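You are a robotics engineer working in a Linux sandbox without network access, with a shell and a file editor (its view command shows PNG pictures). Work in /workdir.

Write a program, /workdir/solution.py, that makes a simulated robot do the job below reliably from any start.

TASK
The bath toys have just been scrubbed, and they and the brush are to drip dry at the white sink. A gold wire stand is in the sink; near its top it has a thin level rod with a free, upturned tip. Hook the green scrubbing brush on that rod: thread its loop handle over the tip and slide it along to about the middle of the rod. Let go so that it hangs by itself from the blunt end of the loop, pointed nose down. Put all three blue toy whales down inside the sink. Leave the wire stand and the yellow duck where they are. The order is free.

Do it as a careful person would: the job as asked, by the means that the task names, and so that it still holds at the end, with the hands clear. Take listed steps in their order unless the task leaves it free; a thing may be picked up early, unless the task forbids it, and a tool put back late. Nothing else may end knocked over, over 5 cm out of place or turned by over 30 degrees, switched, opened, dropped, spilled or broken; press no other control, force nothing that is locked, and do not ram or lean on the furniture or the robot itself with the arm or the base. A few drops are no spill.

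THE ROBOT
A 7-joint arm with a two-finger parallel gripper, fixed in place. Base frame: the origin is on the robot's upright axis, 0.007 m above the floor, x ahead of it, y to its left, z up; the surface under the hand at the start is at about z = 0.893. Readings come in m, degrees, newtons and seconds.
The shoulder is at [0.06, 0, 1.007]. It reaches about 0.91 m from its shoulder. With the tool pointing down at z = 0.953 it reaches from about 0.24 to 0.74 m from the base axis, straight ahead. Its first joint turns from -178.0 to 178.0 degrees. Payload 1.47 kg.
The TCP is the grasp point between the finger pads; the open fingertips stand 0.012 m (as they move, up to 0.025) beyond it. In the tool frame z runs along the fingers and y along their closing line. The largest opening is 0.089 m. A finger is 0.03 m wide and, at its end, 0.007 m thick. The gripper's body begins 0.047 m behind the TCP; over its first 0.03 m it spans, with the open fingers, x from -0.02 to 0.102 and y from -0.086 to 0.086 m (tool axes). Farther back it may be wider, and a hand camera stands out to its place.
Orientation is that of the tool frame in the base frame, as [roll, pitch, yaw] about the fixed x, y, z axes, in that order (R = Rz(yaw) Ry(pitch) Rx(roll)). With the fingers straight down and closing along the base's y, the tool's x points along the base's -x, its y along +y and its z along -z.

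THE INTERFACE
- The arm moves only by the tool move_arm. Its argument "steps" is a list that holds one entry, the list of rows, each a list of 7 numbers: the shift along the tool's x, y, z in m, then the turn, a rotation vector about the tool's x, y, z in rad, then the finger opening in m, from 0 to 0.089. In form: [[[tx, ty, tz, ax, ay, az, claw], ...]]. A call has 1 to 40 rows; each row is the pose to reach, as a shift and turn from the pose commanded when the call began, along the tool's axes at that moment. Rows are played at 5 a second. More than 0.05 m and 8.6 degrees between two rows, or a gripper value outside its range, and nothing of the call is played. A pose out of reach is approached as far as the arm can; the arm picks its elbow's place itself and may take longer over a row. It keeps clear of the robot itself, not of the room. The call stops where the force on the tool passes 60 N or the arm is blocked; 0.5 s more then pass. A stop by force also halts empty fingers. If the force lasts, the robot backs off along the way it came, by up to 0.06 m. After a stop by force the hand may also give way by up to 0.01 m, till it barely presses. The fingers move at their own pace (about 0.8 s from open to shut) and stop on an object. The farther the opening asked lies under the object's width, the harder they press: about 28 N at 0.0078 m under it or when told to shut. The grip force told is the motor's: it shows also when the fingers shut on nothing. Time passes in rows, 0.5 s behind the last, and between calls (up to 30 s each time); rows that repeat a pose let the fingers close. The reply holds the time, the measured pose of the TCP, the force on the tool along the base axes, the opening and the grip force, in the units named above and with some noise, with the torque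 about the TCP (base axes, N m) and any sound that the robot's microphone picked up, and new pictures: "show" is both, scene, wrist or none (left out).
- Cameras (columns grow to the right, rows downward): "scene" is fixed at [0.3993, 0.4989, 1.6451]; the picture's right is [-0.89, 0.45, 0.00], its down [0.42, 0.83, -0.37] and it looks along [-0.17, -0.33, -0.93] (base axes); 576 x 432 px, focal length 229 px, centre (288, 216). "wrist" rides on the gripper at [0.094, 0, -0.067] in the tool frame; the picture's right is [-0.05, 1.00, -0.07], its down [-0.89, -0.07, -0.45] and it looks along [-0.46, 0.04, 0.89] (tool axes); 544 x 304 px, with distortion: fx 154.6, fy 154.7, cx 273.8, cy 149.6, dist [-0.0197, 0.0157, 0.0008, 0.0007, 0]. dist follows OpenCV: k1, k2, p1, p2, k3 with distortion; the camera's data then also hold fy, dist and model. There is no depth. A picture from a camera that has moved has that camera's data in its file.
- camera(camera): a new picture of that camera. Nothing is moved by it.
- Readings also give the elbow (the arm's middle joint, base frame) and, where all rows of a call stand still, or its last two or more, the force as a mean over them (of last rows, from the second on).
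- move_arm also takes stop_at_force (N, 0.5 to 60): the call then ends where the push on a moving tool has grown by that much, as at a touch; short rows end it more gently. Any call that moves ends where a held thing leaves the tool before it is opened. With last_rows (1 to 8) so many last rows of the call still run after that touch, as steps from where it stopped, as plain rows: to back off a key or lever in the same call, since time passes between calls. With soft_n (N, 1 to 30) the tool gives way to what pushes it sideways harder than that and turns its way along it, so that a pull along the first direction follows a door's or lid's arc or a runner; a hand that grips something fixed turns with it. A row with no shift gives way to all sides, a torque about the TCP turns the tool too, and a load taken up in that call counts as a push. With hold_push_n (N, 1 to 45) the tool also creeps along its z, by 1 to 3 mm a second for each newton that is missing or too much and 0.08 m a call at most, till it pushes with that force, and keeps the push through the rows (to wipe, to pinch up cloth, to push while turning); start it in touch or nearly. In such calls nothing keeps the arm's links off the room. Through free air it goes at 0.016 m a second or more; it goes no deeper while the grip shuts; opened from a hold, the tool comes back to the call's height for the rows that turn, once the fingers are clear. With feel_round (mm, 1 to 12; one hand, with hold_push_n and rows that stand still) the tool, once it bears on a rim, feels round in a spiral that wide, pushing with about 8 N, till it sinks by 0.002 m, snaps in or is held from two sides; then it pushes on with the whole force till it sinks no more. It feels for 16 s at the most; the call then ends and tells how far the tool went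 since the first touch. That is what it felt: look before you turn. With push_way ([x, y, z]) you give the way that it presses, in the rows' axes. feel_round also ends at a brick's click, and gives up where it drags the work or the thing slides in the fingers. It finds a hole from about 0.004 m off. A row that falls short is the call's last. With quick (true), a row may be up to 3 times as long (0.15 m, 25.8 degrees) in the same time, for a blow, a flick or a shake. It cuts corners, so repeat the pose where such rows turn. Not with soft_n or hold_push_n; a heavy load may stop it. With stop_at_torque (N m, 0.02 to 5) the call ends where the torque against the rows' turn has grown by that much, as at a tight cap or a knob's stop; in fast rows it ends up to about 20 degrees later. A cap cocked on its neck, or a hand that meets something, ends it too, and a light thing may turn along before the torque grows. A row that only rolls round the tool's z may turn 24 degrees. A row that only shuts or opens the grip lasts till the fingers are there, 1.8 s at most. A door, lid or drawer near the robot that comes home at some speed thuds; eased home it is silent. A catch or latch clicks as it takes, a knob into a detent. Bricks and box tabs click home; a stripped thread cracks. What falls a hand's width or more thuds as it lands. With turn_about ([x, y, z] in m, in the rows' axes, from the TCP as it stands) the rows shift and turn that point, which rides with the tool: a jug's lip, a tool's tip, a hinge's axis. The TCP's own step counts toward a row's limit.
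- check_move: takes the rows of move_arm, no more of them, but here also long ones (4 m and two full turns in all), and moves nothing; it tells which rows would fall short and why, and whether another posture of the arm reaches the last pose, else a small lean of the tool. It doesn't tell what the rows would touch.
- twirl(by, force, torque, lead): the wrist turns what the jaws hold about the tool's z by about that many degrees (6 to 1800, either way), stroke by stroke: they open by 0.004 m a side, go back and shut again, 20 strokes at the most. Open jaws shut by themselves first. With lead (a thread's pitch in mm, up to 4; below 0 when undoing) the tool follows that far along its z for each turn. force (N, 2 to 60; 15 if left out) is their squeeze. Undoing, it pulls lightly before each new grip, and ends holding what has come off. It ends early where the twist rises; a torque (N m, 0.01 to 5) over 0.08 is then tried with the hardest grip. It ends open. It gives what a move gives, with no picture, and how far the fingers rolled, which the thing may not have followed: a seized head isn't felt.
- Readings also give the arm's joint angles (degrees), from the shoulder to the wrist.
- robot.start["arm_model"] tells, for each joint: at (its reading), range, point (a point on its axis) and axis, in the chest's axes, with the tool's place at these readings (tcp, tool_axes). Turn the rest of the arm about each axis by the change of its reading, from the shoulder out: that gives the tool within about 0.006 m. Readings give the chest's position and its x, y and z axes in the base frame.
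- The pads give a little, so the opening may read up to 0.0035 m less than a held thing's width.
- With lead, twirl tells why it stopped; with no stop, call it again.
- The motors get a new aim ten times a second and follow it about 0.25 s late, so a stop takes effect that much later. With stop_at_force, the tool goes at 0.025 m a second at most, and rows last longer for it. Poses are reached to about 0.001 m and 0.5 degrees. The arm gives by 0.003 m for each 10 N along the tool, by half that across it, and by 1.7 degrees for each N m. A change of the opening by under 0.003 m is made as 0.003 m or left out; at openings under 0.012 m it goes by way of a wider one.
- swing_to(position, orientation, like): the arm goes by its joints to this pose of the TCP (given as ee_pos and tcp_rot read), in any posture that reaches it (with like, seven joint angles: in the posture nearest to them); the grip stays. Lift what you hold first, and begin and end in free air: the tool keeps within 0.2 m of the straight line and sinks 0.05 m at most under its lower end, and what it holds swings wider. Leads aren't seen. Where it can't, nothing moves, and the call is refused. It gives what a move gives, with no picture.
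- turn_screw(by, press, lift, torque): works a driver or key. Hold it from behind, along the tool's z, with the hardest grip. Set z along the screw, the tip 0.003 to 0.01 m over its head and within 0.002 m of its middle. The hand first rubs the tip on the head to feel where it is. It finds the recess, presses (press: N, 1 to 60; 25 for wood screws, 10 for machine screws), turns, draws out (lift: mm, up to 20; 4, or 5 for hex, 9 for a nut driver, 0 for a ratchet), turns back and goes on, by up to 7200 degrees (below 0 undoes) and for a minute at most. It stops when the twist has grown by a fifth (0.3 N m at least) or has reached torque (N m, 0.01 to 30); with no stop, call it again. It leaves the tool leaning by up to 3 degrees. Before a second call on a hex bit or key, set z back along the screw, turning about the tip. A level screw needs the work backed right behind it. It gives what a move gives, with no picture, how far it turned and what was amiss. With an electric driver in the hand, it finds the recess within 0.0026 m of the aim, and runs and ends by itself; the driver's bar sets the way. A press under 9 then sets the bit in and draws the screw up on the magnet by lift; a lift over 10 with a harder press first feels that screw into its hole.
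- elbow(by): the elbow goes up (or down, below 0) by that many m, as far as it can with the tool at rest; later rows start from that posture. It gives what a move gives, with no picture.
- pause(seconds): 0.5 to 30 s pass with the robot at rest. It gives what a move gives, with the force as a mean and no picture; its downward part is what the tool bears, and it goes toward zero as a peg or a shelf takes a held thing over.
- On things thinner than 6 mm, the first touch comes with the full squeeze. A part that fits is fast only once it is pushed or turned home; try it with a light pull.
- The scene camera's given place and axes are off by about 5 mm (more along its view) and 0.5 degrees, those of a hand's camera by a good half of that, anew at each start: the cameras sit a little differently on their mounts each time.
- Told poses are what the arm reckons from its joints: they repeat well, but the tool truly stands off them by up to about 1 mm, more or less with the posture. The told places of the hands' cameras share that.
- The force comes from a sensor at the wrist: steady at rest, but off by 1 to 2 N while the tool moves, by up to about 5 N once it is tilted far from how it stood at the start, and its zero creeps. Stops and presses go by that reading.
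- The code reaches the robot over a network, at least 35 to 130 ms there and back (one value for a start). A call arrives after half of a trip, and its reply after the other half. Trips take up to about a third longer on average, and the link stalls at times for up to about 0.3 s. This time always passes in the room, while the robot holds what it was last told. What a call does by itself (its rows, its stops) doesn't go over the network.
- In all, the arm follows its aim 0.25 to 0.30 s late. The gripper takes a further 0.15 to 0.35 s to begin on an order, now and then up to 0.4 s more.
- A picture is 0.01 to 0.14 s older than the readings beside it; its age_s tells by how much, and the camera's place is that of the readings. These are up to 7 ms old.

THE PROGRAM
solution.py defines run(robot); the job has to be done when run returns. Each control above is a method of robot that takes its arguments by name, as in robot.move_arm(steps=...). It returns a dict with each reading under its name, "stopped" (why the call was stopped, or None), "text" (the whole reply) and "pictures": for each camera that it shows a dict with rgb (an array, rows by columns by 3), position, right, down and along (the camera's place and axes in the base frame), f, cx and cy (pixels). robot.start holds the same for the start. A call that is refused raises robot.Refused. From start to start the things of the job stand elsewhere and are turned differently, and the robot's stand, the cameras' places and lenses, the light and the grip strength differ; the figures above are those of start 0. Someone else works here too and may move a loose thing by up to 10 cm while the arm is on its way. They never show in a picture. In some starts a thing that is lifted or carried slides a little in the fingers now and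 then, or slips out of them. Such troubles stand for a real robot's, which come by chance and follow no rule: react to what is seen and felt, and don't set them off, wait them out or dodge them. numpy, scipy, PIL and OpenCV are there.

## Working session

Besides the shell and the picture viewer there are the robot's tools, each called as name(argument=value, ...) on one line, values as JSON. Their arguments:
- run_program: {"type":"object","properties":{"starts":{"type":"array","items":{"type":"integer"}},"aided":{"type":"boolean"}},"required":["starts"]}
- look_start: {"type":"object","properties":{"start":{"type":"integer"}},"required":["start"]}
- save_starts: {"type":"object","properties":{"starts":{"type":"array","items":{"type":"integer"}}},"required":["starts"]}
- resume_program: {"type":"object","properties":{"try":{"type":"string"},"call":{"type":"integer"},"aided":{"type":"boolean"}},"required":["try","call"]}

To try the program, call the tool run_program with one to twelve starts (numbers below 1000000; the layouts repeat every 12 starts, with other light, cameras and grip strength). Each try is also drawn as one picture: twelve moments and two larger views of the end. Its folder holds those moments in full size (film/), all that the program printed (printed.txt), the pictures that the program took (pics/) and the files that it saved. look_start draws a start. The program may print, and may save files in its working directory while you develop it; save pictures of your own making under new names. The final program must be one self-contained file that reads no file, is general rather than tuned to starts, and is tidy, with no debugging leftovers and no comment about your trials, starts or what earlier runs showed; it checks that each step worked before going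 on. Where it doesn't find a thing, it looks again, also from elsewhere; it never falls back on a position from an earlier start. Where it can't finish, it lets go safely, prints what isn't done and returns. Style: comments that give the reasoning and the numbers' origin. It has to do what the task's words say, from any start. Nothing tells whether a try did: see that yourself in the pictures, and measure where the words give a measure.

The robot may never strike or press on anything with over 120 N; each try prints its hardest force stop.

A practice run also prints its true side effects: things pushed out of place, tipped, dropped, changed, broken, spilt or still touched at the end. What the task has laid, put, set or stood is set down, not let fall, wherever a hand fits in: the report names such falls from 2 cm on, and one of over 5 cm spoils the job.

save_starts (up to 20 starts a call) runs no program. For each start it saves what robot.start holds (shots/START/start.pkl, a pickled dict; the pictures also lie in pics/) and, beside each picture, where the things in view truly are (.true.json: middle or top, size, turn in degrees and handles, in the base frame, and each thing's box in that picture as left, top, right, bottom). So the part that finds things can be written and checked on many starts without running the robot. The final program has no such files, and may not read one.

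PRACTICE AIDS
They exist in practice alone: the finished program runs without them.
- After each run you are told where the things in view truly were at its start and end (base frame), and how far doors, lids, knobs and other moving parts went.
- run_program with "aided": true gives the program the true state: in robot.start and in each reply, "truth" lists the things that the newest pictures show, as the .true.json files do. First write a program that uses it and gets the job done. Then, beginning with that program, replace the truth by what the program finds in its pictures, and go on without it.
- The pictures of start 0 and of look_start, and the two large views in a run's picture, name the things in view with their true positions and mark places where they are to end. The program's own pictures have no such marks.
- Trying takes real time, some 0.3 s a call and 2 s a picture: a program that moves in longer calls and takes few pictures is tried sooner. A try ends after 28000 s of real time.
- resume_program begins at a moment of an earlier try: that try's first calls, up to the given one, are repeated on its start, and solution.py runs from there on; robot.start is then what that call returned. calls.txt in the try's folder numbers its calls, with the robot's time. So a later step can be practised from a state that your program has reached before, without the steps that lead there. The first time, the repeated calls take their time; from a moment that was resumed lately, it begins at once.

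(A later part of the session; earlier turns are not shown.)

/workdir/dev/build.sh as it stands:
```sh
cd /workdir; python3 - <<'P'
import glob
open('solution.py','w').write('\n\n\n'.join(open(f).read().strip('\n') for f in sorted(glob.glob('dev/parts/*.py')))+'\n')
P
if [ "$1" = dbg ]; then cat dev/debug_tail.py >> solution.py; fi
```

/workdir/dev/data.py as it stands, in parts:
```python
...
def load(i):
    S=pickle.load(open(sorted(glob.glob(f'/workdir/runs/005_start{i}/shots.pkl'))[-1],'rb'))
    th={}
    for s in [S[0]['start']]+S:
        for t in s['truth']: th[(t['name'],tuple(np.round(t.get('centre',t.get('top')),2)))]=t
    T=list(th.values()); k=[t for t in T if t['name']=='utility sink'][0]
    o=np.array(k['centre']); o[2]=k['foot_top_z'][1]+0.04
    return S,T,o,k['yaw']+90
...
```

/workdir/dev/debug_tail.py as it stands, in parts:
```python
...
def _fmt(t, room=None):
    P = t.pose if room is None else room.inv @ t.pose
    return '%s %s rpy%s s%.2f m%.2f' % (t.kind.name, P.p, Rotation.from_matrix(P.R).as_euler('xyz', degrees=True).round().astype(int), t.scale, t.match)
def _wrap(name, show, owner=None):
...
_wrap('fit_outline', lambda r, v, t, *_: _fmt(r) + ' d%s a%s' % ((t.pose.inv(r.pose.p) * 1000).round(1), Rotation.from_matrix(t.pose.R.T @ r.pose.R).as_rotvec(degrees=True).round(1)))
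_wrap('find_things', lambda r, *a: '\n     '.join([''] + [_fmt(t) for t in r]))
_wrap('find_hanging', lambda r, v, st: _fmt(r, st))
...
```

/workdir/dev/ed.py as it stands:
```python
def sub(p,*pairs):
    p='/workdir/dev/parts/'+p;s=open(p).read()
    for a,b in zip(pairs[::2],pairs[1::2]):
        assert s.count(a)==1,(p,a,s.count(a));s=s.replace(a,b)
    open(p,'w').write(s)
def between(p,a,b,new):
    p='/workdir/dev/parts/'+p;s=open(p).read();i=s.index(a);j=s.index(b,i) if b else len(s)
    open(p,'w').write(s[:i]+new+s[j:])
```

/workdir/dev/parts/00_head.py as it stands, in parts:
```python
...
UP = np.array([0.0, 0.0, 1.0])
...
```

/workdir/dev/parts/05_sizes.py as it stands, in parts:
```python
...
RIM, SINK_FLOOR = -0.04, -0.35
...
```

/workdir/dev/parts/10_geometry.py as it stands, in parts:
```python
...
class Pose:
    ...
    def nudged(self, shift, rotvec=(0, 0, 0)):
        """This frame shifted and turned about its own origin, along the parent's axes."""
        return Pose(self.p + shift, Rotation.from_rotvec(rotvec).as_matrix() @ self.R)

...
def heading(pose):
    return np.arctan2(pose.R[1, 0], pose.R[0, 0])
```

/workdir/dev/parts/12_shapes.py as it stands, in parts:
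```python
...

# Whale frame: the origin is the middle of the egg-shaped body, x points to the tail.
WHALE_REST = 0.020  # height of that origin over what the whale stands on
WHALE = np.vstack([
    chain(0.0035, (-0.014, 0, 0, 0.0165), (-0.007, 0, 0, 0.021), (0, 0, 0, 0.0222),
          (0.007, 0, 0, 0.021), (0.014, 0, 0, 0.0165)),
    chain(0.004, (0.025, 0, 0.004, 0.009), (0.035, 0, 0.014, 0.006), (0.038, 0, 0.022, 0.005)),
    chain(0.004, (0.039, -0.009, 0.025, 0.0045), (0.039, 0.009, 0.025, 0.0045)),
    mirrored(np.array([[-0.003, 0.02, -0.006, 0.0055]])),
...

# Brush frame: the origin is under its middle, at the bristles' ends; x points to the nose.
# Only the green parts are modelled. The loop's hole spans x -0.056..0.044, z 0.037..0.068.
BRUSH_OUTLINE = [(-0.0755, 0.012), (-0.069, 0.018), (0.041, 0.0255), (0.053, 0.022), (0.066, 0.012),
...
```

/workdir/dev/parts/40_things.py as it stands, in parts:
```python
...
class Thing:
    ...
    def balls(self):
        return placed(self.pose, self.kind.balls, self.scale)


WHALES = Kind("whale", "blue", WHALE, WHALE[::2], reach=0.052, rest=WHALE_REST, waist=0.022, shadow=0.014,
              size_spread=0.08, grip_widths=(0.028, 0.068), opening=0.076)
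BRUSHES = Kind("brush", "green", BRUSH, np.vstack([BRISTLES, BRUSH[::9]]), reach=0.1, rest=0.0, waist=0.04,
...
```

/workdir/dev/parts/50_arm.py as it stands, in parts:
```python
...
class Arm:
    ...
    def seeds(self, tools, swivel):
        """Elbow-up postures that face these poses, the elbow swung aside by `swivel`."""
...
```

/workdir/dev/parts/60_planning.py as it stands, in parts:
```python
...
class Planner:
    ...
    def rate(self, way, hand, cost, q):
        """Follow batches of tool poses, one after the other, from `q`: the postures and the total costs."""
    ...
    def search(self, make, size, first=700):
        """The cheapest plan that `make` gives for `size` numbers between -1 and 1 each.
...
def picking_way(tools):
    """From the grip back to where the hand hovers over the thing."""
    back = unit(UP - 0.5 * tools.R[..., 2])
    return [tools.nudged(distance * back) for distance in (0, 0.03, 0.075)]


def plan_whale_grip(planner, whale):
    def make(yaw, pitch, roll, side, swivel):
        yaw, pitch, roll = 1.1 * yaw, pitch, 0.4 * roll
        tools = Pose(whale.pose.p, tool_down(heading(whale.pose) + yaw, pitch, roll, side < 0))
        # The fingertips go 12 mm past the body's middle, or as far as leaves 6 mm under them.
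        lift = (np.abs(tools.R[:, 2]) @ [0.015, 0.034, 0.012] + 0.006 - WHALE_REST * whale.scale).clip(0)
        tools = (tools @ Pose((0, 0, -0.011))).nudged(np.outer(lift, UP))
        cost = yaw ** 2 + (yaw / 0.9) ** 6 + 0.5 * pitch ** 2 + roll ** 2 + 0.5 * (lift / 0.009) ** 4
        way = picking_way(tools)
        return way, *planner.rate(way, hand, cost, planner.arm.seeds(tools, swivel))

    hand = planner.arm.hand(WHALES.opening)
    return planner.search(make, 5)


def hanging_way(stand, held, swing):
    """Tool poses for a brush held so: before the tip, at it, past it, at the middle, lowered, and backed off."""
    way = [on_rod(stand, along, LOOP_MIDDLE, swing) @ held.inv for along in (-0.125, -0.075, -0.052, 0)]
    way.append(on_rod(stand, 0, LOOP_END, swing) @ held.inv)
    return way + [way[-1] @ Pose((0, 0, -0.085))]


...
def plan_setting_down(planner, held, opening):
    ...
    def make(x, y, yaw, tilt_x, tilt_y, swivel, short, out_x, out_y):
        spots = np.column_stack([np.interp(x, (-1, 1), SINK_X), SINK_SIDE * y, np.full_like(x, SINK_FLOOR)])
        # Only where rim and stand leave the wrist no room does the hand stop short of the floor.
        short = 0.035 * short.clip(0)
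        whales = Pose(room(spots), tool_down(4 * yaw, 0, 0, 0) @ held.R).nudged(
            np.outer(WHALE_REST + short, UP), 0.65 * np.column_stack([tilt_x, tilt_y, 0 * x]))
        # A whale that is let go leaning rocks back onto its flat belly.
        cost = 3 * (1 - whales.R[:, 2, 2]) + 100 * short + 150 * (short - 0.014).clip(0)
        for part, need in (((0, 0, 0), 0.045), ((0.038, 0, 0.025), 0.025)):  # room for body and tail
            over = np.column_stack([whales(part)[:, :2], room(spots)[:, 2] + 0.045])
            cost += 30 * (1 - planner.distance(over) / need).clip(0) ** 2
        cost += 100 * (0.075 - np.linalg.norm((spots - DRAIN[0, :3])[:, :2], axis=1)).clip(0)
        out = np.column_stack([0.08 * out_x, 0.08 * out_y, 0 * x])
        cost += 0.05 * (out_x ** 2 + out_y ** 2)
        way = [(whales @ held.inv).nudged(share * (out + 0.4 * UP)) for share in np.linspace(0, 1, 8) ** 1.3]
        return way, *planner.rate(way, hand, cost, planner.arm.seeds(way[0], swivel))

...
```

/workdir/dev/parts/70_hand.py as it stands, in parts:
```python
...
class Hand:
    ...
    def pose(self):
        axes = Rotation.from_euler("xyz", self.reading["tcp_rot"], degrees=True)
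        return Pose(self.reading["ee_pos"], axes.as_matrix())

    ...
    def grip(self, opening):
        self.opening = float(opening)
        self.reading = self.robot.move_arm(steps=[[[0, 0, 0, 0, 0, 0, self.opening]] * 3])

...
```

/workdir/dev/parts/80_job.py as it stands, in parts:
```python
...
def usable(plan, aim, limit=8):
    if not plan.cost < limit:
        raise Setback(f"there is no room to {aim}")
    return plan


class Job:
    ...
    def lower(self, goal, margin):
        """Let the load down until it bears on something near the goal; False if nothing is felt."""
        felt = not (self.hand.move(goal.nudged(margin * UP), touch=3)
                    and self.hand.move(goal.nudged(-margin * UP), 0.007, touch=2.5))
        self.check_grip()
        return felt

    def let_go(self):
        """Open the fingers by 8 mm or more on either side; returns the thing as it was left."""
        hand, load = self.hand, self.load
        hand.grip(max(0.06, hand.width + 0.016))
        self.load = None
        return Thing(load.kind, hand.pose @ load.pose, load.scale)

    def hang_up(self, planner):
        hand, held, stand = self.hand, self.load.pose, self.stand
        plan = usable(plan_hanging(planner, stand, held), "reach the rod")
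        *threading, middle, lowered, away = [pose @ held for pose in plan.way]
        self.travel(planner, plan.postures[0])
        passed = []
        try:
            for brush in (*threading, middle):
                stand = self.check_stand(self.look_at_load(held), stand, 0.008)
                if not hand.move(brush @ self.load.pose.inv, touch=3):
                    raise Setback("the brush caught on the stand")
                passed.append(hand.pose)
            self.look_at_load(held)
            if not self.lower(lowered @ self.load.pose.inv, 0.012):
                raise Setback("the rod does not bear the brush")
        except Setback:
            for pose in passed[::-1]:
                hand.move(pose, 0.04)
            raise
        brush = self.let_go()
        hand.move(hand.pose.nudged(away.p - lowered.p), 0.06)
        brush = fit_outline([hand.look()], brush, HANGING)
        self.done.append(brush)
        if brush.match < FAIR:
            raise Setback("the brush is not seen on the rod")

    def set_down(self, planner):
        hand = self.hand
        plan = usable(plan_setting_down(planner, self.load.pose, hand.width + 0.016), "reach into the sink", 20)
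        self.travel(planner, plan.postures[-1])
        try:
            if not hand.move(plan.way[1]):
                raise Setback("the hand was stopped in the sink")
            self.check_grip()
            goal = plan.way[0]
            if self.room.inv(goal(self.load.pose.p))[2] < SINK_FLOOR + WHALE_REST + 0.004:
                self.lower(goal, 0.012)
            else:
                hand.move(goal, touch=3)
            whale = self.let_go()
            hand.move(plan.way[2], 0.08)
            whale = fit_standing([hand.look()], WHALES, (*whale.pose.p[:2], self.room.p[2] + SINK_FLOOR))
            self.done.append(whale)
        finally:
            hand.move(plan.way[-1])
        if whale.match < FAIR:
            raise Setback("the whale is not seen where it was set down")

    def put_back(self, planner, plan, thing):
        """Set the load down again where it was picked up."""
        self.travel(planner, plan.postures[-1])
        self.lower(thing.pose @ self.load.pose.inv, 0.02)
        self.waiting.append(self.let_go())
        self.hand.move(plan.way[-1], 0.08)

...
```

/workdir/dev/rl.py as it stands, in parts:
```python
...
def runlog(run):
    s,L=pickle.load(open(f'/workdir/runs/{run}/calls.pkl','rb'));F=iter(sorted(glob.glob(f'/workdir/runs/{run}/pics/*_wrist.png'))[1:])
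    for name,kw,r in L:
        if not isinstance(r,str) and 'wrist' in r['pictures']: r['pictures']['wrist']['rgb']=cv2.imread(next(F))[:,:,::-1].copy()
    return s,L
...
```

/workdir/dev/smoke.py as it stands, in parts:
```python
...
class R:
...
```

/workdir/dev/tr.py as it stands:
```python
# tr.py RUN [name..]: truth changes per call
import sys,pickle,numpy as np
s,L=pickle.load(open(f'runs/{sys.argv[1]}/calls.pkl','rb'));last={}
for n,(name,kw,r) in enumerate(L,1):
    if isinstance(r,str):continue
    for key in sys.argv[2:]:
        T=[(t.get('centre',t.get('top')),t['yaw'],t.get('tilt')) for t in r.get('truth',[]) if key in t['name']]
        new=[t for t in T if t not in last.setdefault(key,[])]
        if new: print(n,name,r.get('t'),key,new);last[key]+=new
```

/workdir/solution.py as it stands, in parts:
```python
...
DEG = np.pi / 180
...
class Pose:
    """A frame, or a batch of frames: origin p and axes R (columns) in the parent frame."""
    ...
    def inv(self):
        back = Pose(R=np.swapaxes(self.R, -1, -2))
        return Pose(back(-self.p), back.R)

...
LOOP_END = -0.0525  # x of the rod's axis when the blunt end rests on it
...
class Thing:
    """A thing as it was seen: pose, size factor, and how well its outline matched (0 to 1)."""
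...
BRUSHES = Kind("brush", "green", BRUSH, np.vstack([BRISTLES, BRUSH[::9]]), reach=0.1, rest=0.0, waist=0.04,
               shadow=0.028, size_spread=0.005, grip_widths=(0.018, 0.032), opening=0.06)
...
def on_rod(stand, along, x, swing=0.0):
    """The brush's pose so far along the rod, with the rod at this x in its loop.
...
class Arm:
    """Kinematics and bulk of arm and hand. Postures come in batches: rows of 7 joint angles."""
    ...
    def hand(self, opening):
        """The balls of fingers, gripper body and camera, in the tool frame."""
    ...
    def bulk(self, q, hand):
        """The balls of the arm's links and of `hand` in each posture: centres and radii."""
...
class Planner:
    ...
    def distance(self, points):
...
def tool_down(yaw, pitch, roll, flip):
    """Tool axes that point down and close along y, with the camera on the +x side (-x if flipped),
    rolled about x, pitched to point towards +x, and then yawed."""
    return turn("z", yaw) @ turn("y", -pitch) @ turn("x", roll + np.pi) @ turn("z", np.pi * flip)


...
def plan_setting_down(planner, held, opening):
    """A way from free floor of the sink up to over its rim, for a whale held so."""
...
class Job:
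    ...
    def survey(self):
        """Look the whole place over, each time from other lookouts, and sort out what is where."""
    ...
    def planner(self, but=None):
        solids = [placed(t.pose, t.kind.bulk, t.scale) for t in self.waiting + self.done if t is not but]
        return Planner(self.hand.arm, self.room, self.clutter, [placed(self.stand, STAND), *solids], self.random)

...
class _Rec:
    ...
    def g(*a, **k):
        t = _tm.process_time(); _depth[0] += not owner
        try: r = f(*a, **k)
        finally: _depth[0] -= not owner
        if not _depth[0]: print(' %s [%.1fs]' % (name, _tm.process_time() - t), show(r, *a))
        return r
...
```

```bash
cd /workdir; cp solution.py dev/good_012_dbg.py; cp -r dev/parts dev/parts_012
python3 dev/tr.py 012_start20 brush | head -20; grep -n -B12 -A3 "slipped" runs/012_start20/log.txt | cut -c1-220; echo; python3 dev/tr.py 012_start16 brush stand | tail -5
```

```text
1 camera None brush [([0.573, 0.051, 0.947], 38.0, 0)]
47 move_arm 61.3 brush [([0.573, 0.05, 0.947], 38.0, 0)]
48 move_arm 62.9 brush [([0.59, 0.057, 0.947], 23.0, 0)]
139 swing_to 206.9 brush [([0.891, -0.602, 1.202], -105.0, 0)]
158 move_arm 238.2 brush [([0.59, 0.056, 0.947], 23.0, 0)]
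159 move_arm 240.5 brush [([0.58, 0.053, 1.022], 23.0, 1)]
160 swing_to 242.2 brush [([0.473, 0.039, 1.076], 34.0, 12)]
161 swing_to 244.8 brush [([0.354, -0.165, 1.065], 91.0, 76)]
163 move_arm 245.9 brush [([0.354, -0.166, 1.064], 92.0, 70)]
165 move_arm 248.5 brush [([0.404, -0.164, 1.062], 91.0, 68)]
167 move_arm 250.1 brush [([0.427, -0.166, 1.064], 94.0, 72)]
169 move_arm 252.8 brush [([0.479, -0.16, 1.065], 91.0, 68)]
171 move_arm 254.2 brush [([0.478, -0.154, 1.047], 94.0, 69)]
172 move_arm 256.9 brush [([0.478, -0.155, 1.036], 93.0, 69)]
173 move_arm 258.6 brush [([0.48, -0.157, 1.034], 89.0, 68)]
37- route [0.1s] 2 risk 0.00
38-   #38 t51 swing p[ 0.621 -0.181  1.24 ] q[-22   4   3  78   4  68  70] F[0.3, -0.2, 0.8] w0.0599 dq [-7  0  7  0 -1  0  0] 
39-   #39 t53 swing p[0.568 0.046 1.066] q[  5  -7  -5 115  16  57 134] F[-0.2, 0.4, -0.5] w0.0599 dq [-2  0  1  0  0  0  0] 
40- fit_outline [0.0s] brush [0.572 0.05  0.904] rpy[ 0  0 38] s1.00 m0.94 d[ 0.8 -0.1  0.2] a[ 0.   0.  -0.2]
41-   #41 t54 move_ p[0.569 0.047 1.067] q[  5  -7  -4 114  16  57 134] F[-0.1, 0.2, -0.5] w0.0599  
42- fit_outline [0.0s] brush [0.573 0.05  0.904] rpy[ 0  0 38] s1.00 m0.95 d[ 0.3  0.1 -0. ] a[ 0.1 -0.   0.1]
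43-   #43 t58 move_ p[0.575 0.051 1.022] q[  5  -5  -4 119  18  50 133] F[-0.3, 0.3, -0.4] w0.0599  
44- fit_outline [0.0s] brush [0.572 0.05  0.904] rpy[ 0  0 38] s1.00 m0.95 d[-0.7 -0.2  0.4] a[ 0.   0.  -0.2]
45-   #45 t59 move_ p[0.576 0.052 0.992] q[  5  -3  -4 122  19  46 131] F[-0.1, 0.1, -0.5] w0.0599  
46- fit_outline [0.0s] brush [0.572 0.05  0.904] rpy[ 0  0 39] s1.00 m0.94 d[0.2 0.7 0. ] a[0.1 0.  0.2]
47-   #47 t61 move_ p[0.576 0.052 0.992] q[  5  -3  -4 122  19  46 131] F[-0.7, 0.0, -0.3] w0.0259  
48-   #48 t63 move_ p[0.569 0.046 1.067] q[  4  -7  -4 114  16  57 134] F[-0.2, 0.4, -0.5] w0.0000  stopped in row 5: the held thing left the tool; the commanded pose is now the measured one
49:Looking again: the brush has slipped out.
50- route [0.1s] 2 risk 0.00
51-   #49 t65 swing p[ 0.588 -0.26   1.279] q[-25   8  -5  66   8  77 147] F[0.5, 0.2, 0.7] w0.0000 dq [ 3  0 -3 -1  1  0 -1] 
52-   #50 t66 swing p[ 0.291 -0.538  1.169] q[-65  36  -5  32   3 110 167] F[0.0, -0.1, 0.1] w0.0000 dq [ 2 -1 -5  1  3 -1 -1] 

172 move_arm 260.6 brush [([0.351, -0.457, 1.055], 60.0, 72)]
173 camera None brush [([0.351, -0.458, 1.055], 60.0, 72)]
174 move_arm 262.0 brush [([0.353, -0.451, 1.036], 60.0, 71)]
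175 move_arm 264.6 brush [([0.352, -0.451, 1.027], 61.0, 71)]
176 move_arm 267.2 brush [([0.352, -0.452, 1.025], 61.0, 65)]
```

```bash
cd /workdir && grep -A12 plan_setting runs/012_start22/log.txt | cut -c1-170; for n in 12 13 14 15 16 17 18 19 20 21 23; do echo $n; grep -h -E "plan_setting" runs/012_start$n/log.txt | cut -c19-; done
```

```text
 plan_setting_down [2.2s] cost 10.44 room[-0.184 -0.084 -0.287] z[-0.188 -0.15  -0.971] arm -1(#13) hand 3 fing 5
 route [1.6s] 4 risk 0.00
   #76 t110 swing p[ 0.532 -0.093  1.369] q[-11 -11   5  77 -14  78  48] F[0.1, 0.1, -0.5] w0.0396 dq [0 0 0 0 0 0 0] 
   #77 t114 swing p[ 0.282 -0.586  1.266] q[-80  13  24  67 -32  73  74] F[0.3, 0.6, 0.1] w0.0396 dq [ 3  0 -4 -1  1  0 -1] 
   #78 t116 swing p[ 0.394 -0.592  1.202] q[-68  31  25  47 -32  81  74] F[0.2, 0.4, 0.0] w0.0396 dq [ 3 -1 -6  1  4 -1 -1] 
   #79 t118 swing p[ 0.311 -0.636  1.003] q[-76  54  37  37 -43  96  75] F[0.0, 0.3, -0.1] w0.0396 dq [ 0  0  1  0 -1  0  0] 
   #80 t122 move_ p[ 0.381 -0.615  0.633] q[-71  81  29  48 -50  61  93] F[0.0, 0.5, -0.2] w0.0396  
   #81 t124 move_ p[ 0.387 -0.614  0.603] q[-68  87  28  40 -49  62  91] F[0.1, 0.3, -0.2] w0.0396  
   #82 t126 move_ p[ 0.387 -0.614  0.602] q[-68  88  27  39 -49  62  92] F[0.1, 0.3, 0.0] w0.0600  
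   #83 t128 move_ p[ 0.373 -0.619  0.681] q[-75  74  31  54 -51  64  93] F[0.3, 0.1, 0.2] w0.0600  
 fit_outline [0.0s] whale [ 0.372 -0.601  0.559] rpy[ 0  0 33] s0.92 m0.74 d[-13.2  13.9  -0.2] a[-0.   0.  32.5]
 fit_outline [0.0s] whale [ 0.372 -0.601  0.559] rpy[ 0  0 48] s0.95 m0.76 d[ 0.7 19.3 -0. ] a[-0.   0.   3.1]
 fit_outline [0.0s] whale [ 0.372 -0.601  0.559] rpy[ 0  0 49] s0.95 m0.76 d[14.3 13.1 -0. ] a[ -0.    0.  -41.2]
--
 plan_setting_down [5.4s] cost 10.07 room[-0.186 -0.126 -0.28 ] z[-0.197 -0.363 -0.911] arm 0(#13) hand 9 fing 9
 route [0.6s] 4 risk 0.01
   #100 t160 swing p[0.568 0.272 1.058] q[24 10  0 94 12 66 38] F[-0.3, -0.1, -0.1] w0.0416 dq [ 4  0 -4  0  1  0 -1] 
   #101 t162 swing p[ 0.604 -0.07   1.165] q[-10  11   3  73   2  88  59] F[0.0, 0.0, -0.2] w0.0416 dq [ 1  0 -2  0  0  0  0] 
   #102 t164 swing p[ 0.398 -0.345  1.267] q[-45  11   4  54  -9 110  80] F[0.2, 0.3, -0.1] w0.0416 dq [ 3 -1 -3  1  1  0  0] 
   #103 t166 swing p[ 0.323 -0.516  1.209] q[-62  36  32  32 -48 115  71] F[0.1, 0.4, 0.0] w0.0416 dq [ 0 -1 -2  1  2  0  0] 
   #104 t168 swing p[ 0.32  -0.649  1.01 ] q[-79  42  33  59 -46  78  88] F[0.2, 0.6, 0.2] w0.0416 dq [ 2 -1 -4  0  3 -1 -1] 
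   #105 t172 move_ p[ 0.375 -0.655  0.64 ] q[-68  79  20  50 -55  51 105] F[0.1, 0.4, -0.4] w0.0416  
   #106 t174 move_ p[ 0.381 -0.657  0.61 ] q[-66  87  19  41 -54  52 103] F[0.2, 0.4, 0.1] w0.0416  
   #107 t176 move_ p[ 0.381 -0.657  0.61 ] q[-66  87  19  41 -54  52 103] F[0.1, 0.4, 0.1] w0.0605  
   #108 t178 move_ p[ 0.368 -0.654  0.687] q[-72  71  23  59 -57  53 106] F[-0.1, 0.5, 0.0] w0.0605  
 fit_outline [0.0s] whale [ 0.383 -0.671  0.559] rpy[ 0  0 38] s1.05 m0.78 d[ 8.3 -9.4  0.2] a[ 0.   0.  38.2]
 fit_outline [0.0s] whale [ 0.382 -0.671  0.559] rpy[ 0  0 48] s1.03 m0.74 d[ -1.2 -12.2   0.1] a[0. 0. 3.]
--
 plan_setting_down [4.6s] cost 11.68 room[-0.16  -0.03  -0.284] z[-0.091  0.127 -0.988] arm -2(#13) hand 10 fing 27
 route [0.5s] 4 risk 0.02
   #126 t212 swing p[0.655 0.302 1.108] q[ 40  39  -9  44 -19  89  81] F[-0.2, 0.2, -0.6] w0.0439 dq [0 0 0 0 0 0 0] 
   #127 t213 swing p[0.638 0.154 1.151] q[ 24  32   0  45 -21 102  86] F[0.2, 0.2, -0.2] w0.0439 dq [ 1  0 -2  0  1  0  0] 
   #128 t215 swing p[ 0.582 -0.224  1.164] q[-24  28  13  47 -20 107  84] F[0.1, 0.2, -0.2] w0.0439 dq [ 1  0 -2  0  1  0  0] 
   #129 t217 swing p[ 0.319 -0.467  1.189] q[-72  25  27  47 -21 112  82] F[0.0, 0.3, -0.2] w0.0439 dq [ 3  0 -5  0  2  0 -1] 
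   #130 t218 swing p[ 0.338 -0.561  1.007] q[-77  51  37  38 -27 105  84] F[-0.4, 0.5, -1.0] w0.0439 dq [ 0  1  2 -2 -2  1  1] 
   #131 t223 move_ p[ 0.409 -0.562  0.636] q[-70  81  29  45 -31  68  90] F[0.0, 0.4, -0.4] w0.0439  
   #132 t225 move_ p[ 0.417 -0.563  0.605] q[-66  90  28  32 -30  71  88] F[0.0, 0.2, -0.3] w0.0439  
   #133 t227 move_ p[ 0.417 -0.563  0.606] q[-66  90  28  32 -30  71  88] F[-0.1, 0.4, 0.0] w0.0605  
   #134 t229 move_ p[ 0.401 -0.562  0.684] q[-74  74  32  52 -32  70  92] F[0.0, 0.3, -0.1] w0.0605  
 fit_outline [0.0s] whale [ 0.43  -0.554  0.559] rpy[ 0  0 17] s0.94 m0.86 d[12.   4.7 -0.1] a[-0.   0.  17.2]
 fit_outline [0.0s] whale [ 0.43  -0.554  0.559] rpy[ 0  0 17] s0.94 m0.85 d[11.8 -5.2 -0.1] a[  0.    0.  -27.7]
12
 [1.8s] cost 0.02 room[-0.098 -0.141 -0.317] z[-0.083 -0.007 -0.997] arm 39(#9) hand 14 fing 9
 [2.9s] cost 0.04 room[-0.014 -0.075 -0.316] z[ 0.058  0.068 -0.996] arm 35(#10) hand 18 fing 10
 [2.5s] cost 0.06 room[-0.178 -0.127 -0.317] z[-0.263 -0.084 -0.961] arm 23(#13) hand 21 fing 7
13
 [1.6s] cost 0.06 room[-0.122 -0.094 -0.319] z[-0.132  0.033 -0.991] arm 24(#12) hand 43 fing 5
 [3.2s] cost 0.13 room[-0.052 -0.084 -0.319] z[ 0.124  0.015 -0.992] arm 20(#11) hand 20 fing 6
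 [2.8s] cost 0.09 room[-0.115 -0.003 -0.312] z[-0.231  0.286 -0.93 ] arm 28(#16) hand 15 fing 5
14
 [1.7s] cost 0.04 room[-0.109 -0.128 -0.318] z[-0.096 -0.134 -0.986] arm 32(#16) hand 47 fing 8
 [2.9s] cost 0.07 room[-0.019 -0.097 -0.319] z[ 0.055  0.149 -0.987] arm 29(#10) hand 27 fing 6
 [3.8s] cost 0.12 room[-0.192 -0.133 -0.32 ] z[-0.324  0.071 -0.943] arm 27(#13) hand 20 fing 6
15
 [1.7s] cost 0.06 room[-0.014 -0.078 -0.318] z[ 0.05   0.124 -0.991] arm 53(#10) hand 19 fing 7
 [2.4s] cost 0.04 room[-0.091 -0.116 -0.319] z[-0.047 -0.126 -0.991] arm 46(#12) hand 36 fing 8
 [3.8s] cost 0.08 room[-0.16  -0.15  -0.319] z[-0.202 -0.063 -0.977] arm 23(#13) hand 17 fing 4
16
 [2.3s] cost 0.07 room[-0.153 -0.081 -0.318] z[-0.2    0.067 -0.977] arm 20(#12) hand 45 fing 6
 [3.4s] cost 0.19 room[-0.167 -0.154 -0.316] z[-0.269 -0.148 -0.952] arm 19(#12) hand 10 fing 5
 [3.4s] cost 0.20 room[-0.067 -0.114 -0.317] z[ 0.015 -0.153 -0.988] arm 24(#16) hand 12 fing 8
17
 [2.0s] cost 0.03 room[-0.074 -0.106 -0.318] z[-0.003 -0.049 -0.999] arm 33(#12) hand 45 fing 10
 [2.4s] cost 0.06 room[-0.14  -0.134 -0.318] z[-0.179 -0.147 -0.973] arm 30(#12) hand 23 fing 7
 [3.1s] cost 0.10 room[-0.006 -0.112 -0.318] z[ 0.109 -0.163 -0.981] arm 29(#10) hand 15 fing 5
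18
 [1.5s] cost 0.06 room[-0.074 -0.106 -0.319] z[ 0.022  0.01  -1.   ] arm 22(#10) hand 34 fing 9
 [2.6s] cost 0.10 room[-0.147 -0.108 -0.319] z[-0.216 -0.021 -0.976] arm 19(#12) hand 16 fing 3
 [4.1s] cost 0.20 room[-0.105 -0.026 -0.319] z[-0.128  0.251 -0.96 ] arm 24(#16) hand 12 fing 7
19
 [2.2s] cost 0.04 room[-0.069 -0.132 -0.319] z[-0.055 -0.155 -0.986] arm 26(#16) hand 37 fing 5
 [2.9s] cost 0.11 room[-0.153 -0.047 -0.319] z[-0.292  0.218 -0.931] arm 23(#12) hand 31 fing 3
 [2.5s] cost 0.07 room[-0.151 -0.148 -0.317] z[-0.249 -0.461 -0.852] arm 26(#10) hand 15 fing 7
20
 [1.6s] cost 0.02 room[-0.095 -0.137 -0.319] z[-0.047  0.119 -0.992] arm 33(#12) hand 18 fing 8
 [2.6s] cost 0.05 room[-0.126 -0.06  -0.315] z[-0.083  0.053 -0.995] arm 24(#12) hand 29 fing 10
 [3.0s] cost 0.03 room[-0.033 -0.109 -0.317] z[ 0.155  0.057 -0.986] arm 40(#12) hand 25 fing 7
21
 [1.5s] cost 0.05 room[-0.107 -0.056 -0.319] z[-0.07   0.094 -0.993] arm 26(#12) hand 37 fing 5
 [2.2s] cost 0.02 room[-0.054 -0.102 -0.319] z[ 0.088  0.089 -0.992] arm 32(#12) hand 21 fing 5
 [2.3s] cost 0.05 room[-0.141 -0.129 -0.318] z[-0.151 -0.004 -0.989] arm 28(#12) hand 30 fing 5
23
 [2.7s] cost 0.04 room[-0.061 -0.09  -0.319] z[-0.016  0.003 -1.   ] arm 24(#16) hand 36 fing 9
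 [2.8s] cost 0.07 room[-0.133 -0.11  -0.318] z[-0.172 -0.115 -0.978] arm 26(#12) hand 23 fing 7
 [3.3s] cost 0.15 room[-0.134 -0.047 -0.319] z[-0.168  0.178 -0.97 ] arm 22(#16) hand 22 fing 7
```

View /workdir/runs/012_start22/film.png

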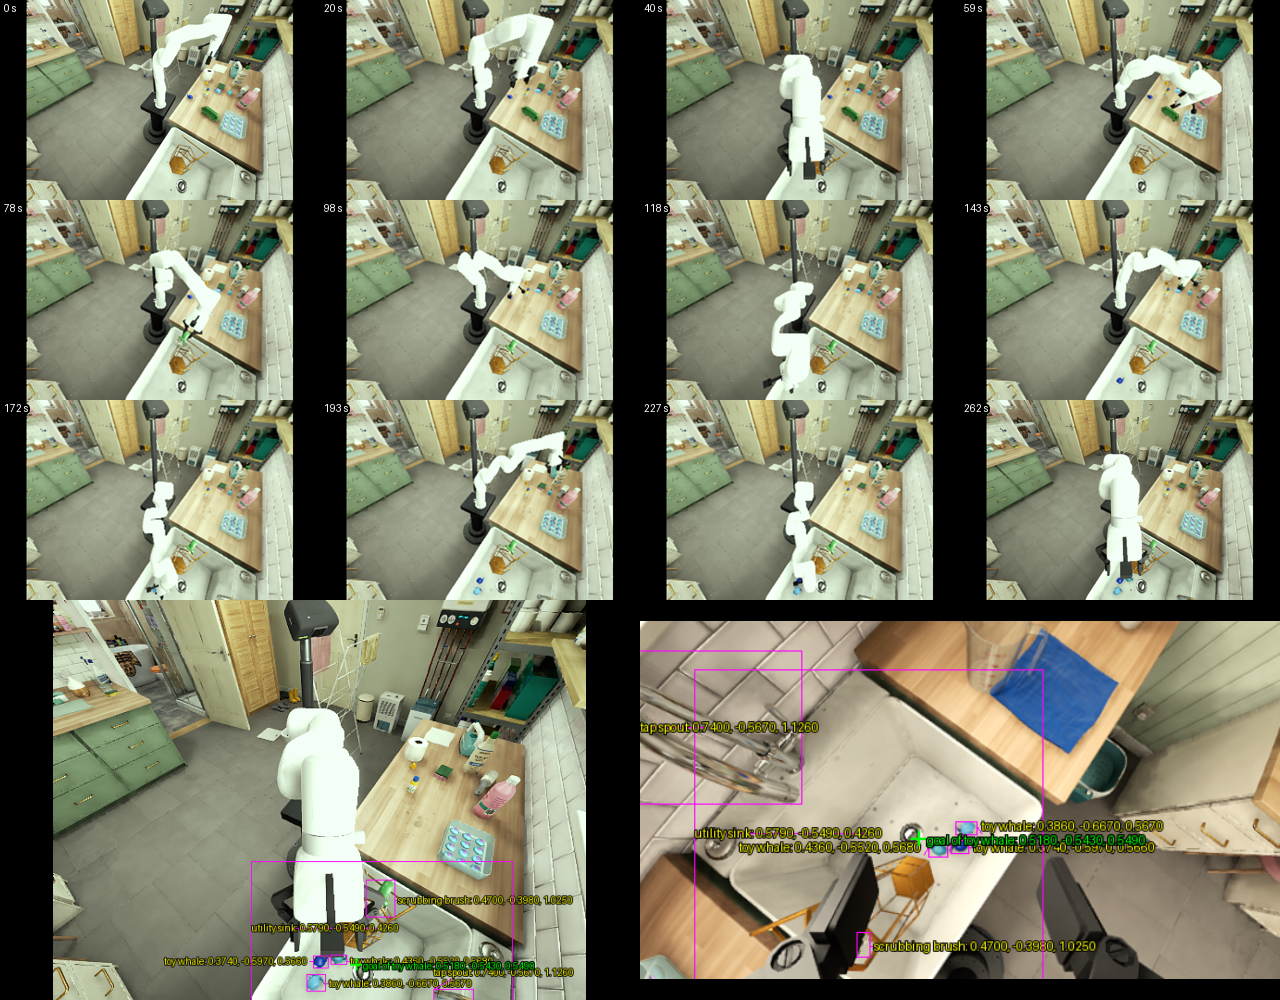

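```bash
cd /workdir && sh dev/build.sh && cat > dev/world.py <<'E'
# world(run) -> Job after the first survey, replayed offline (cached)
import sys,os,pickle;sys.path[:0]=['/workdir/dev','/workdir']
import solution as so,numpy as np;from rl import *
class Replay:
    class Refused(Exception):pass
    def __init__(s,run): s.start,s.L=runlog(run);s.n=0
    def __getattr__(s,name):
        if name.startswith('__'):raise AttributeError
        def f(**k):
            n,kw,r=s.L[s.n];s.n+=1;assert n==name,(n,name,s.n)
            if isinstance(r,str):raise s.Refused(r)
            return r
        return f
def world(run,fresh=False):
    f=f'/tmp/w_{run}.pkl'
    if fresh or not os.path.exists(f):
        j=so.Job(Replay(run));j.survey();j.hand.robot=None;j.hand.reading.pop('pictures');pickle.dump(j,open(f,'wb'))
    j=pickle.load(open(f,'rb'))
    for t in j.waiting+j.done:t.kind=so.WHALES if t.kind.name=='whale' else so.BRUSHES
    return j
E
cat > /tmp/a.py <<'E'
import sys;sys.path[:0]=['/workdir','/workdir/dev']
from solution import *;import solution as so
from world import world
np.set_printoptions(precision=3,suppress=True,linewidth=200)
j=world('012_start22');arm=j.hand.arm;room=j.room
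print(room.inv(arm.shoulder),room.inv(j.stand.p),np.degrees(arm.low),np.degrees(arm.high))
j.done=[Thing(BRUSHES,on_rod(j.stand,0,LOOP_END))];j.waiting=[]
P=j.planner()
old=Arm.seeds
def flipped(self,tools,swivel):
    q=old(self,tools,swivel);q[:,4]+=np.pi*SG;q[:,5]=-60*DEG;q[:,6]=(q[:,6]+2*np.pi)%(2*np.pi)-np.pi;return q
for name,f,SG in (('plain',old,0),('flip+',flipped,.8),('flip-',flipped,-.8)):
  Arm.seeds=f
  for rep in range(2):
    held=(Pose((0,0,0),tool_down(0,0,0,0))@Pose((0,0,-0.011))).inv
    r=plan_setting_down(P,held,0.06)
    if not np.isfinite(r.cost):print(name,'none');continue
    c,rad=arm.bulk(r.postures[:1],arm.hand(0.06));g=(P.distance(c)-rad)[0]*1000
    print(name,round(r.cost,2),room.inv(r.way[0].p),room.R.T@r.way[0].R[:,2],np.degrees(r.postures[0]).round())
    for k in np.argsort(g[:21])[:5]:print('    ',k,g[k].round(),room.inv(c[0,k]))
E
python3 /tmp/a.py
```

```text
[-0.577  0.49   0.118] [-0.126  0.133  0.185] [-167. -108. -167.    5. -167.  -87. -167.] [167. 110. 167. 173. 167. 170. 167.]
plain 9.74 [-0.207 -0.085 -0.288] [-0.272 -0.142 -0.952] [-68.  88.  27.  39. -50.  66.  -6.]
     13 0.0 [-0.251 -0.026 -0.008]
     12 9.0 [-0.271  0.     0.01 ]
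     14 10.0 [-0.227 -0.048 -0.028]
     16 11.0 [-0.191  0.009 -0.047]
     11 24.0 [-0.285  0.041  0.025]
plain 9.9 [-0.199 -0.082 -0.288] [-0.236 -0.126 -0.964] [-68.  88.  28.  39. -49.  65. -69.]
     13 -2.0 [-0.253 -0.026 -0.009]
     12 8.0 [-0.273 -0.     0.009]
     14 8.0 [-0.229 -0.048 -0.029]
     16 11.0 [-0.192  0.009 -0.046]
     11 23.0 [-0.287  0.04   0.024]
flip+ 42.55 [-0.109 -0.062 -0.287] [ 0.544 -0.392 -0.742] [-69.  93.  31.  31. 163. -20. -15.]
     18 -10.0 [-0.245  0.036 -0.102]
     13 -4.0 [-0.204  0.031 -0.025]
     16 1.0 [-0.235 -0.031 -0.063]
     17 1.0 [-0.234  0.011 -0.08 ]
     12 2.0 [-0.231  0.051 -0.008]
flip+ 89.64 [-0.1   -0.14  -0.288] [ 0.594 -0.475 -0.65 ] [-56.  93.  -1.  38.  92.   9. -13.]
     11 -22.0 [-0.258  0.109 -0.059]
     10 -20.0 [-0.266  0.118 -0.019]
     18 -14.0 [-0.249 -0.021 -0.126]
     14 -13.0 [-0.214  0.057 -0.156]
     12 -11.0 [-0.247  0.097 -0.102]
flip- 72.93 [ 0.063  0.136 -0.287] [ 0.583 -0.322 -0.746] [ -35.   89.   -5.   34. -166.  -15.  -95.]
     16 -24.0 [-0.051  0.16  -0.055]
     13 -19.0 [-0.036  0.233 -0.026]
     18 -8.0 [-0.083  0.216 -0.101]
     14 -7.0 [-0.01   0.216 -0.047]
     12 -7.0 [-0.066  0.245 -0.007]
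flip- 40.0 [-0.142 -0.061 -0.321] [ 0.37  -0.456 -0.809] [ -56.   92.  -18.   36. -138.  -20.  -29.]
     12 -10.0 [-0.215  0.052 -0.026]
     16 -10.0 [-0.246 -0.019 -0.088]
     13 -1.0 [-0.195  0.027 -0.046]
     11 0.0 [-0.25   0.075 -0.009]
     18 0.0 [-0.235  0.053 -0.119]
```

```bash
cd /workdir && cat > /tmp/e.py <<'E'
import sys;sys.path[:0]=['/workdir/dev']
from ed import *
sub('12_shapes.py','''
# Brush frame''','''FLUKES = np.array([0.039, 0, 0.025])

# Brush frame''')
between('60_planning.py','def plan_whale_grip','def hanging_way','''def body_grips(whale, yaw, pitch, roll, flip):
    """Tool poses across the whale's body, and their costs."""
    yaw, roll = 1.1 * yaw, 0.4 * roll
    tools = Pose(whale.pose.p, tool_down(heading(whale.pose) + yaw, pitch, roll, flip))
    # The fingertips go 12 mm past the body's middle, or as far as leaves 6 mm under them.
    lift = (np.abs(tools.R[:, 2]) @ [0.015, 0.034, 0.012] + 0.006 - WHALE_REST * whale.scale).clip(0)
    return ((tools @ Pose((0, 0, -0.011))).nudged(np.outer(lift, UP)),
            yaw ** 2 + (yaw / 0.9) ** 6 + 0.5 * pitch ** 2 + roll ** 2 + 0.5 * (lift / 0.009) ** 4)


def fluke_grips(whale, yaw, pitch, roll, flip):
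    """The same across its flukes, pointing a little to its head: the whale then hangs 4 cm lower."""
    axes = tool_down(heading(whale.pose) + 0.2 * yaw, 0.7 * pitch - 0.35, 0.2 * roll, flip)
    return (Pose(whale.pose(FLUKES * whale.scale), axes) @ Pose((0, 0, -0.015)),
            1 + yaw ** 2 + pitch ** 2 + roll ** 2)


def plan_whale_grip(planner, whale):
    """A grip on the body, or on the flukes if that leaves more room, here and in the sink together."""
    def make(yaw, pitch, roll, side, swivel):
        tools, cost = grips(whale, yaw, pitch, roll, side < 0)
        way = picking_way(tools)
        return way, *planner.rate(way, hand, cost, planner.arm.seeds(tools, swivel))

    hand, choices = planner.arm.hand(WHALES.opening), []
    for grips in (body_grips, fluke_grips):
        plan = planner.search(make, 5)
        choices.append((plan.cost + plan_setting_down(planner, plan.way[0].inv @ whale.pose, 0.06).cost, plan))
        if choices[-1][0] < 1.5:
            break
    return min(choices, key=lambda choice: choice[0])[1]


''')
sub('40_things.py','grip_widths=(0.028, 0.068)','grip_widths=(0.01, 0.068)')
sub('80_job.py','''    def let_go(self):
        """Open the fingers by 8 mm or more on either side; returns the thing as it was left."""
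        hand, load = self.hand, self.load
        hand.grip(max(0.06, hand.width + 0.016))
''','''    def let_go(self, opening):
        """Open the fingers; returns the thing as it was left."""
        hand, load = self.hand, self.load
        hand.grip(opening)
''','brush = self.let_go()','brush = self.let_go(BRUSHES.opening)','whale = self.let_go()','whale = self.let_go(opening)','self.waiting.append(self.let_go())','self.waiting.append(self.let_go(thing.kind.opening))',
'''        hand = self.hand
        plan = usable(plan_setting_down(planner, self.load.pose, hand.width + 0.016)''','''        hand, opening = self.hand, self.hand.width + 0.018
        plan = usable(plan_setting_down(planner, self.load.pose, opening)''')
s=open('dev/debug_tail.py').read()
s=s.replace("_wrap('find_things'","_wrap('fit_standing', lambda r, v, k, p: _fmt(r) + ' d%s' % ((r.pose.p - p) * 1000).round())\n_wrap('find_things'")
open('dev/debug_tail.py','w').write(s)
E
python3 /tmp/e.py && sh dev/build.sh dbg && python3 dev/smoke.py 012_start22; grep plan_ /tmp/log.txt | cut -c1-200
```

```text
LIVE from 65
The brush hangs on the rod and the whales are in the sink.

 plan_brush_grip [1.3s] cost 0.04 room[-0.102  0.52   0.088] z[-0.375  0.127 -0.918] arm 126(#18) hand 48 fing 64
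 plan_hanging [0.2s] cost 0.03 room[-0.245  0.191  0.166] z[-0.082 -0.79  -0.608] arm 197(#20) hand 52 fing 25
 plan_whale_grip [6.5s] cost 1.00 room[-0.35   0.618  0.056] z[ 0.34  0.03 -0.94] arm 177(#20) hand 70 fing 32
 plan_setting_down [2.8s] cost 2.48 room[-0.206 -0.063 -0.277] z[-0.248  0.007 -0.969] arm 5(#13) hand 13 fing 8
 plan_whale_grip [12.8s] cost 1.00 room[-0.146  0.865  0.058] z[ 0.334 -0.028 -0.942] arm 175(#20) hand 39 fing 5
 plan_setting_down [4.7s] cost 2.92 room[-0.199 -0.125 -0.27 ] z[-0.239 -0.321 -0.916] arm 7(#13) hand 8 fing 7
 plan_whale_grip [11.4s] cost 4.38 room[0.001 0.942 0.057] z[ 0.187  0.118 -0.975] arm 74(#18) hand 4 fing 3
 plan_setting_down [4.5s] cost 4.43 room[-0.16  -0.134 -0.269] z[-0.106 -0.422 -0.9  ] arm 3(#13) hand 17 fing 4
```

```bash
cd /workdir && cat > /tmp/e.py <<'E'
import sys;sys.path[:0]=['/workdir/dev']
from ed import *
sub('60_planning.py','0.7 * pitch - 0.35','0.8 * pitch - 0.55','pointing a little to its head: the whale then hangs 4 cm lower','slanting towards its head: the whale then hangs 5 cm lower',
'''        whales = Pose(room(spots), tool_down(4 * yaw, 0, 0, 0) @ held.R).nudged(
            np.outer(WHALE_REST + short, UP), 0.65 * np.column_stack([tilt_x, tilt_y, 0 * x]))
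''','''        whales = Pose(room(spots), tool_down(4 * yaw, 0, 0, 0) @ held.R).nudged(
            np.outer(short, UP), 0.65 * np.column_stack([tilt_x, tilt_y, 0 * x]))
        whales = whales.nudged(np.outer(depth_below(whales.R, WHALE), UP))
''','cost = 3 * (1 - whales.R[:, 2, 2])','cost = 2 * (1 - whales.R[:, 2, 2])')
sub('12_shapes.py','''# Whale frame''','''def depth_below(R, balls):
    """How far the solid reaches below its origin when it is turned so."""
    return np.max(balls[:, 3] - R[..., 2, :] @ balls[:, :3].T, axis=-1)


# Whale frame''')
sub('80_job.py','''            goal = plan.way[0]
            if self.room.inv(goal(self.load.pose.p))[2] < SINK_FLOOR + WHALE_REST + 0.004:
''','''            goal, spot = plan.way[0], self.room.inv @ plan.way[0] @ self.load.pose
            if spot.p[2] - depth_below(spot.R, WHALE) < SINK_FLOOR + 0.004:
''')
E
python3 /tmp/e.py && sh dev/build.sh dbg && python3 dev/smoke.py 012_start22; grep plan_ /tmp/log.txt | cut -c1-200
```

```text
LIVE from 65
The brush hangs on the rod and the whales are in the sink.

 plan_brush_grip [1.2s] cost 0.04 room[-0.102  0.52   0.088] z[-0.375  0.127 -0.918] arm 126(#18) hand 48 fing 64
 plan_hanging [0.2s] cost 0.03 room[-0.245  0.191  0.166] z[-0.082 -0.79  -0.608] arm 197(#20) hand 52 fing 25
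 plan_whale_grip [6.2s] cost 1.04 room[-0.351  0.618  0.055] z[ 0.394  0.036 -0.918] arm 61(#16) hand 57 fing 31
 plan_setting_down [3.4s] cost 2.60 room[-0.19  -0.067 -0.267] z[-0.178  0.013 -0.984] arm 11(#13) hand 10 fing 10
 plan_whale_grip [12.5s] cost 1.01 room[-0.148  0.866  0.057] z[ 0.516 -0.04  -0.856] arm 160(#20) hand 34 fing 3
 plan_setting_down [4.4s] cost 1.49 room[-0.21  -0.114 -0.264] z[-0.261 -0.217 -0.941] arm 13(#14) hand 15 fing 10
 plan_whale_grip [13.4s] cost 4.62 room[0.001 0.942 0.057] z[ 0.189  0.109 -0.976] arm 75(#18) hand 4 fing 3
 plan_setting_down [5.3s] cost 5.47 room[-0.16  -0.153 -0.265] z[-0.103 -0.51  -0.854] arm 2(#13) hand 37 fing 9
```

run_program(starts=[22,34], aided=true)

```text
start 22: the program ran to its end; ended at 355 s after 221 calls; force stops 0; side effects: toy whale was let fall 4 cm into its place; picture: runs/013_start22/film.png
truly, at the start (base frame, m): scrubbing brush middle [0.539, -0.026, 0.937], turned 155.0 degrees; roll stand arm top [0.467, -0.403, 1.08], turned -103.0 degrees; toy whale middle [0.334, 0.102, 0.918], turned 91.0 degrees; utility sink middle [0.579, -0.549, 0.426], turned -96.0 degrees; toy whale middle [0.565, 0.318, 0.918], turned 78.0 degrees; toy whale middle [0.686, 0.355, 0.918], turned -2.0 degrees; sun lotion bottle flip lid middle [0.468, 0.204, 0.992], turned to -0.0 degrees (shut 0.0, open 150.0); sun lotion bottle middle [0.468, 0.204, 0.942], turned -9.0 degrees; rubber duck middle [0.441, 0.406, 0.915], turned 84.0 degrees; toilet roll middle [0.42, 0.522, 0.945], turned -117.0 degrees; lid middle [0.789, 0.217, 1.108], turned -117.0 degrees; sink sponge middle [0.592, 0.405, 0.912]
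truly, at the end (base frame, m): scrubbing brush middle [0.469, -0.398, 1.025], turned 76.0 degrees; toy whale middle [0.333, -0.624, 0.566], turned 162.0 degrees; utility sink middle [0.579, -0.549, 0.426], turned -96.0 degrees; toy whale middle [0.377, -0.603, 0.568], turned 153.0 degrees; toy whale middle [0.582, -0.466, 0.563], turned -92.0 degrees; tap spout middle [0.74, -0.567, 1.126], turned to 0.0 degrees (shut 0.0, open 60.0)
truly, parts that move: sun lotion bottle flip lid turns from 0 (shut) to 150 (open) degrees: -0 at the start, -0 to -0 on the way, -0 at the end; toilet gel bottle flip lid turns from 0 (shut) to 150 (open) degrees: -0 at the start, -0 to -0 on the way, -0 at the end; tap spout turns from 0 (shut) to 60 (open) degrees: 0 at the start, 0 to 0 on the way, 0 at the end; hot tap turns from 0 (shut) to 85 (open) degrees: 0 at the start, 0 to 0 on the way, 0 at the end; washing machine soap drawer slides from 0 (shut) to 200 (open) mm: 0 at the start, 0 to 0 on the way, 0 at the end; washing machine program dial turns from 0 (shut) to 315 (open) degrees: -0 at the start, -0 to -0 on the way, -0 at the end
Not done: 1 of the whales are not in the sink.

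start 34: the program ran to its end; ended at 323 s after 212 calls; force stops 0; side effects: sink sponge was pushed out of place; picture: runs/013_start34/film.png
truly, at the start (base frame, m): scrubbing brush middle [0.539, -0.026, 0.937], turned 155.0 degrees; roll stand arm top [0.467, -0.403, 1.08], turned -103.0 degrees; toy whale middle [0.334, 0.102, 0.918], turned 91.0 degrees; utility sink middle [0.579, -0.549, 0.426], turned -96.0 degrees; toy whale middle [0.565, 0.318, 0.918], turned 78.0 degrees; toy whale middle [0.686, 0.355, 0.918], turned -2.0 degrees; sun lotion bottle flip lid middle [0.468, 0.204, 0.992], turned to -0.0 degrees (shut 0.0, open 150.0); sun lotion bottle middle [0.468, 0.204, 0.942], turned -9.0 degrees
truly, at the end (base frame, m): scrubbing brush middle [0.469, -0.397, 1.025], turned 76.0 degrees; roll stand arm top [0.467, -0.403, 1.08], turned -103.0 degrees; toy whale middle [0.329, -0.649, 0.566], turned -173.0 degrees; utility sink middle [0.579, -0.549, 0.426], turned -96.0 degrees; toy whale middle [0.356, -0.603, 0.568], turned 110.0 degrees; tap spout middle [0.74, -0.567, 1.126], turned to 0.0 degrees (shut 0.0, open 60.0)
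truly, parts that move: sun lotion bottle flip lid turns from 0 (shut) to 150 (open) degrees: -0 at the start, -0 to -0 on the way, -0 at the end; toilet gel bottle flip lid turns from 0 (shut) to 150 (open) degrees: -0 at the start, -0 to -0 on the way, -0 at the end; tap spout turns from 0 (shut) to 60 (open) degrees: 0 at the start, 0 to 0 on the way, 0 at the end; hot tap turns from 0 (shut) to 85 (open) degrees: 0 at the start, 0 to 0 on the way, 0 at the end; washing machine soap drawer slides from 0 (shut) to 200 (open) mm: 0 at the start, 0 to 0 on the way, 0 at the end; washing machine program dial turns from 0 (shut) to 315 (open) degrees: -0 at the start, -0 to -0 on the way, -0 at the end; tumble dryer start button slides from 0 (shut) to 2 (open) mm: -0 at the start, -0 to -0 on the way, -0 at the end; hand soap pump slides from 0 (shut) to 12 (open) mm: -0 at the start, -0 to -0 on the way, -0 at the end
Looking again: the arm was stopped (the held thing left the tool; the commanded pose is now the measured one).
Not done: 2 of the whales are not in the sink.
```

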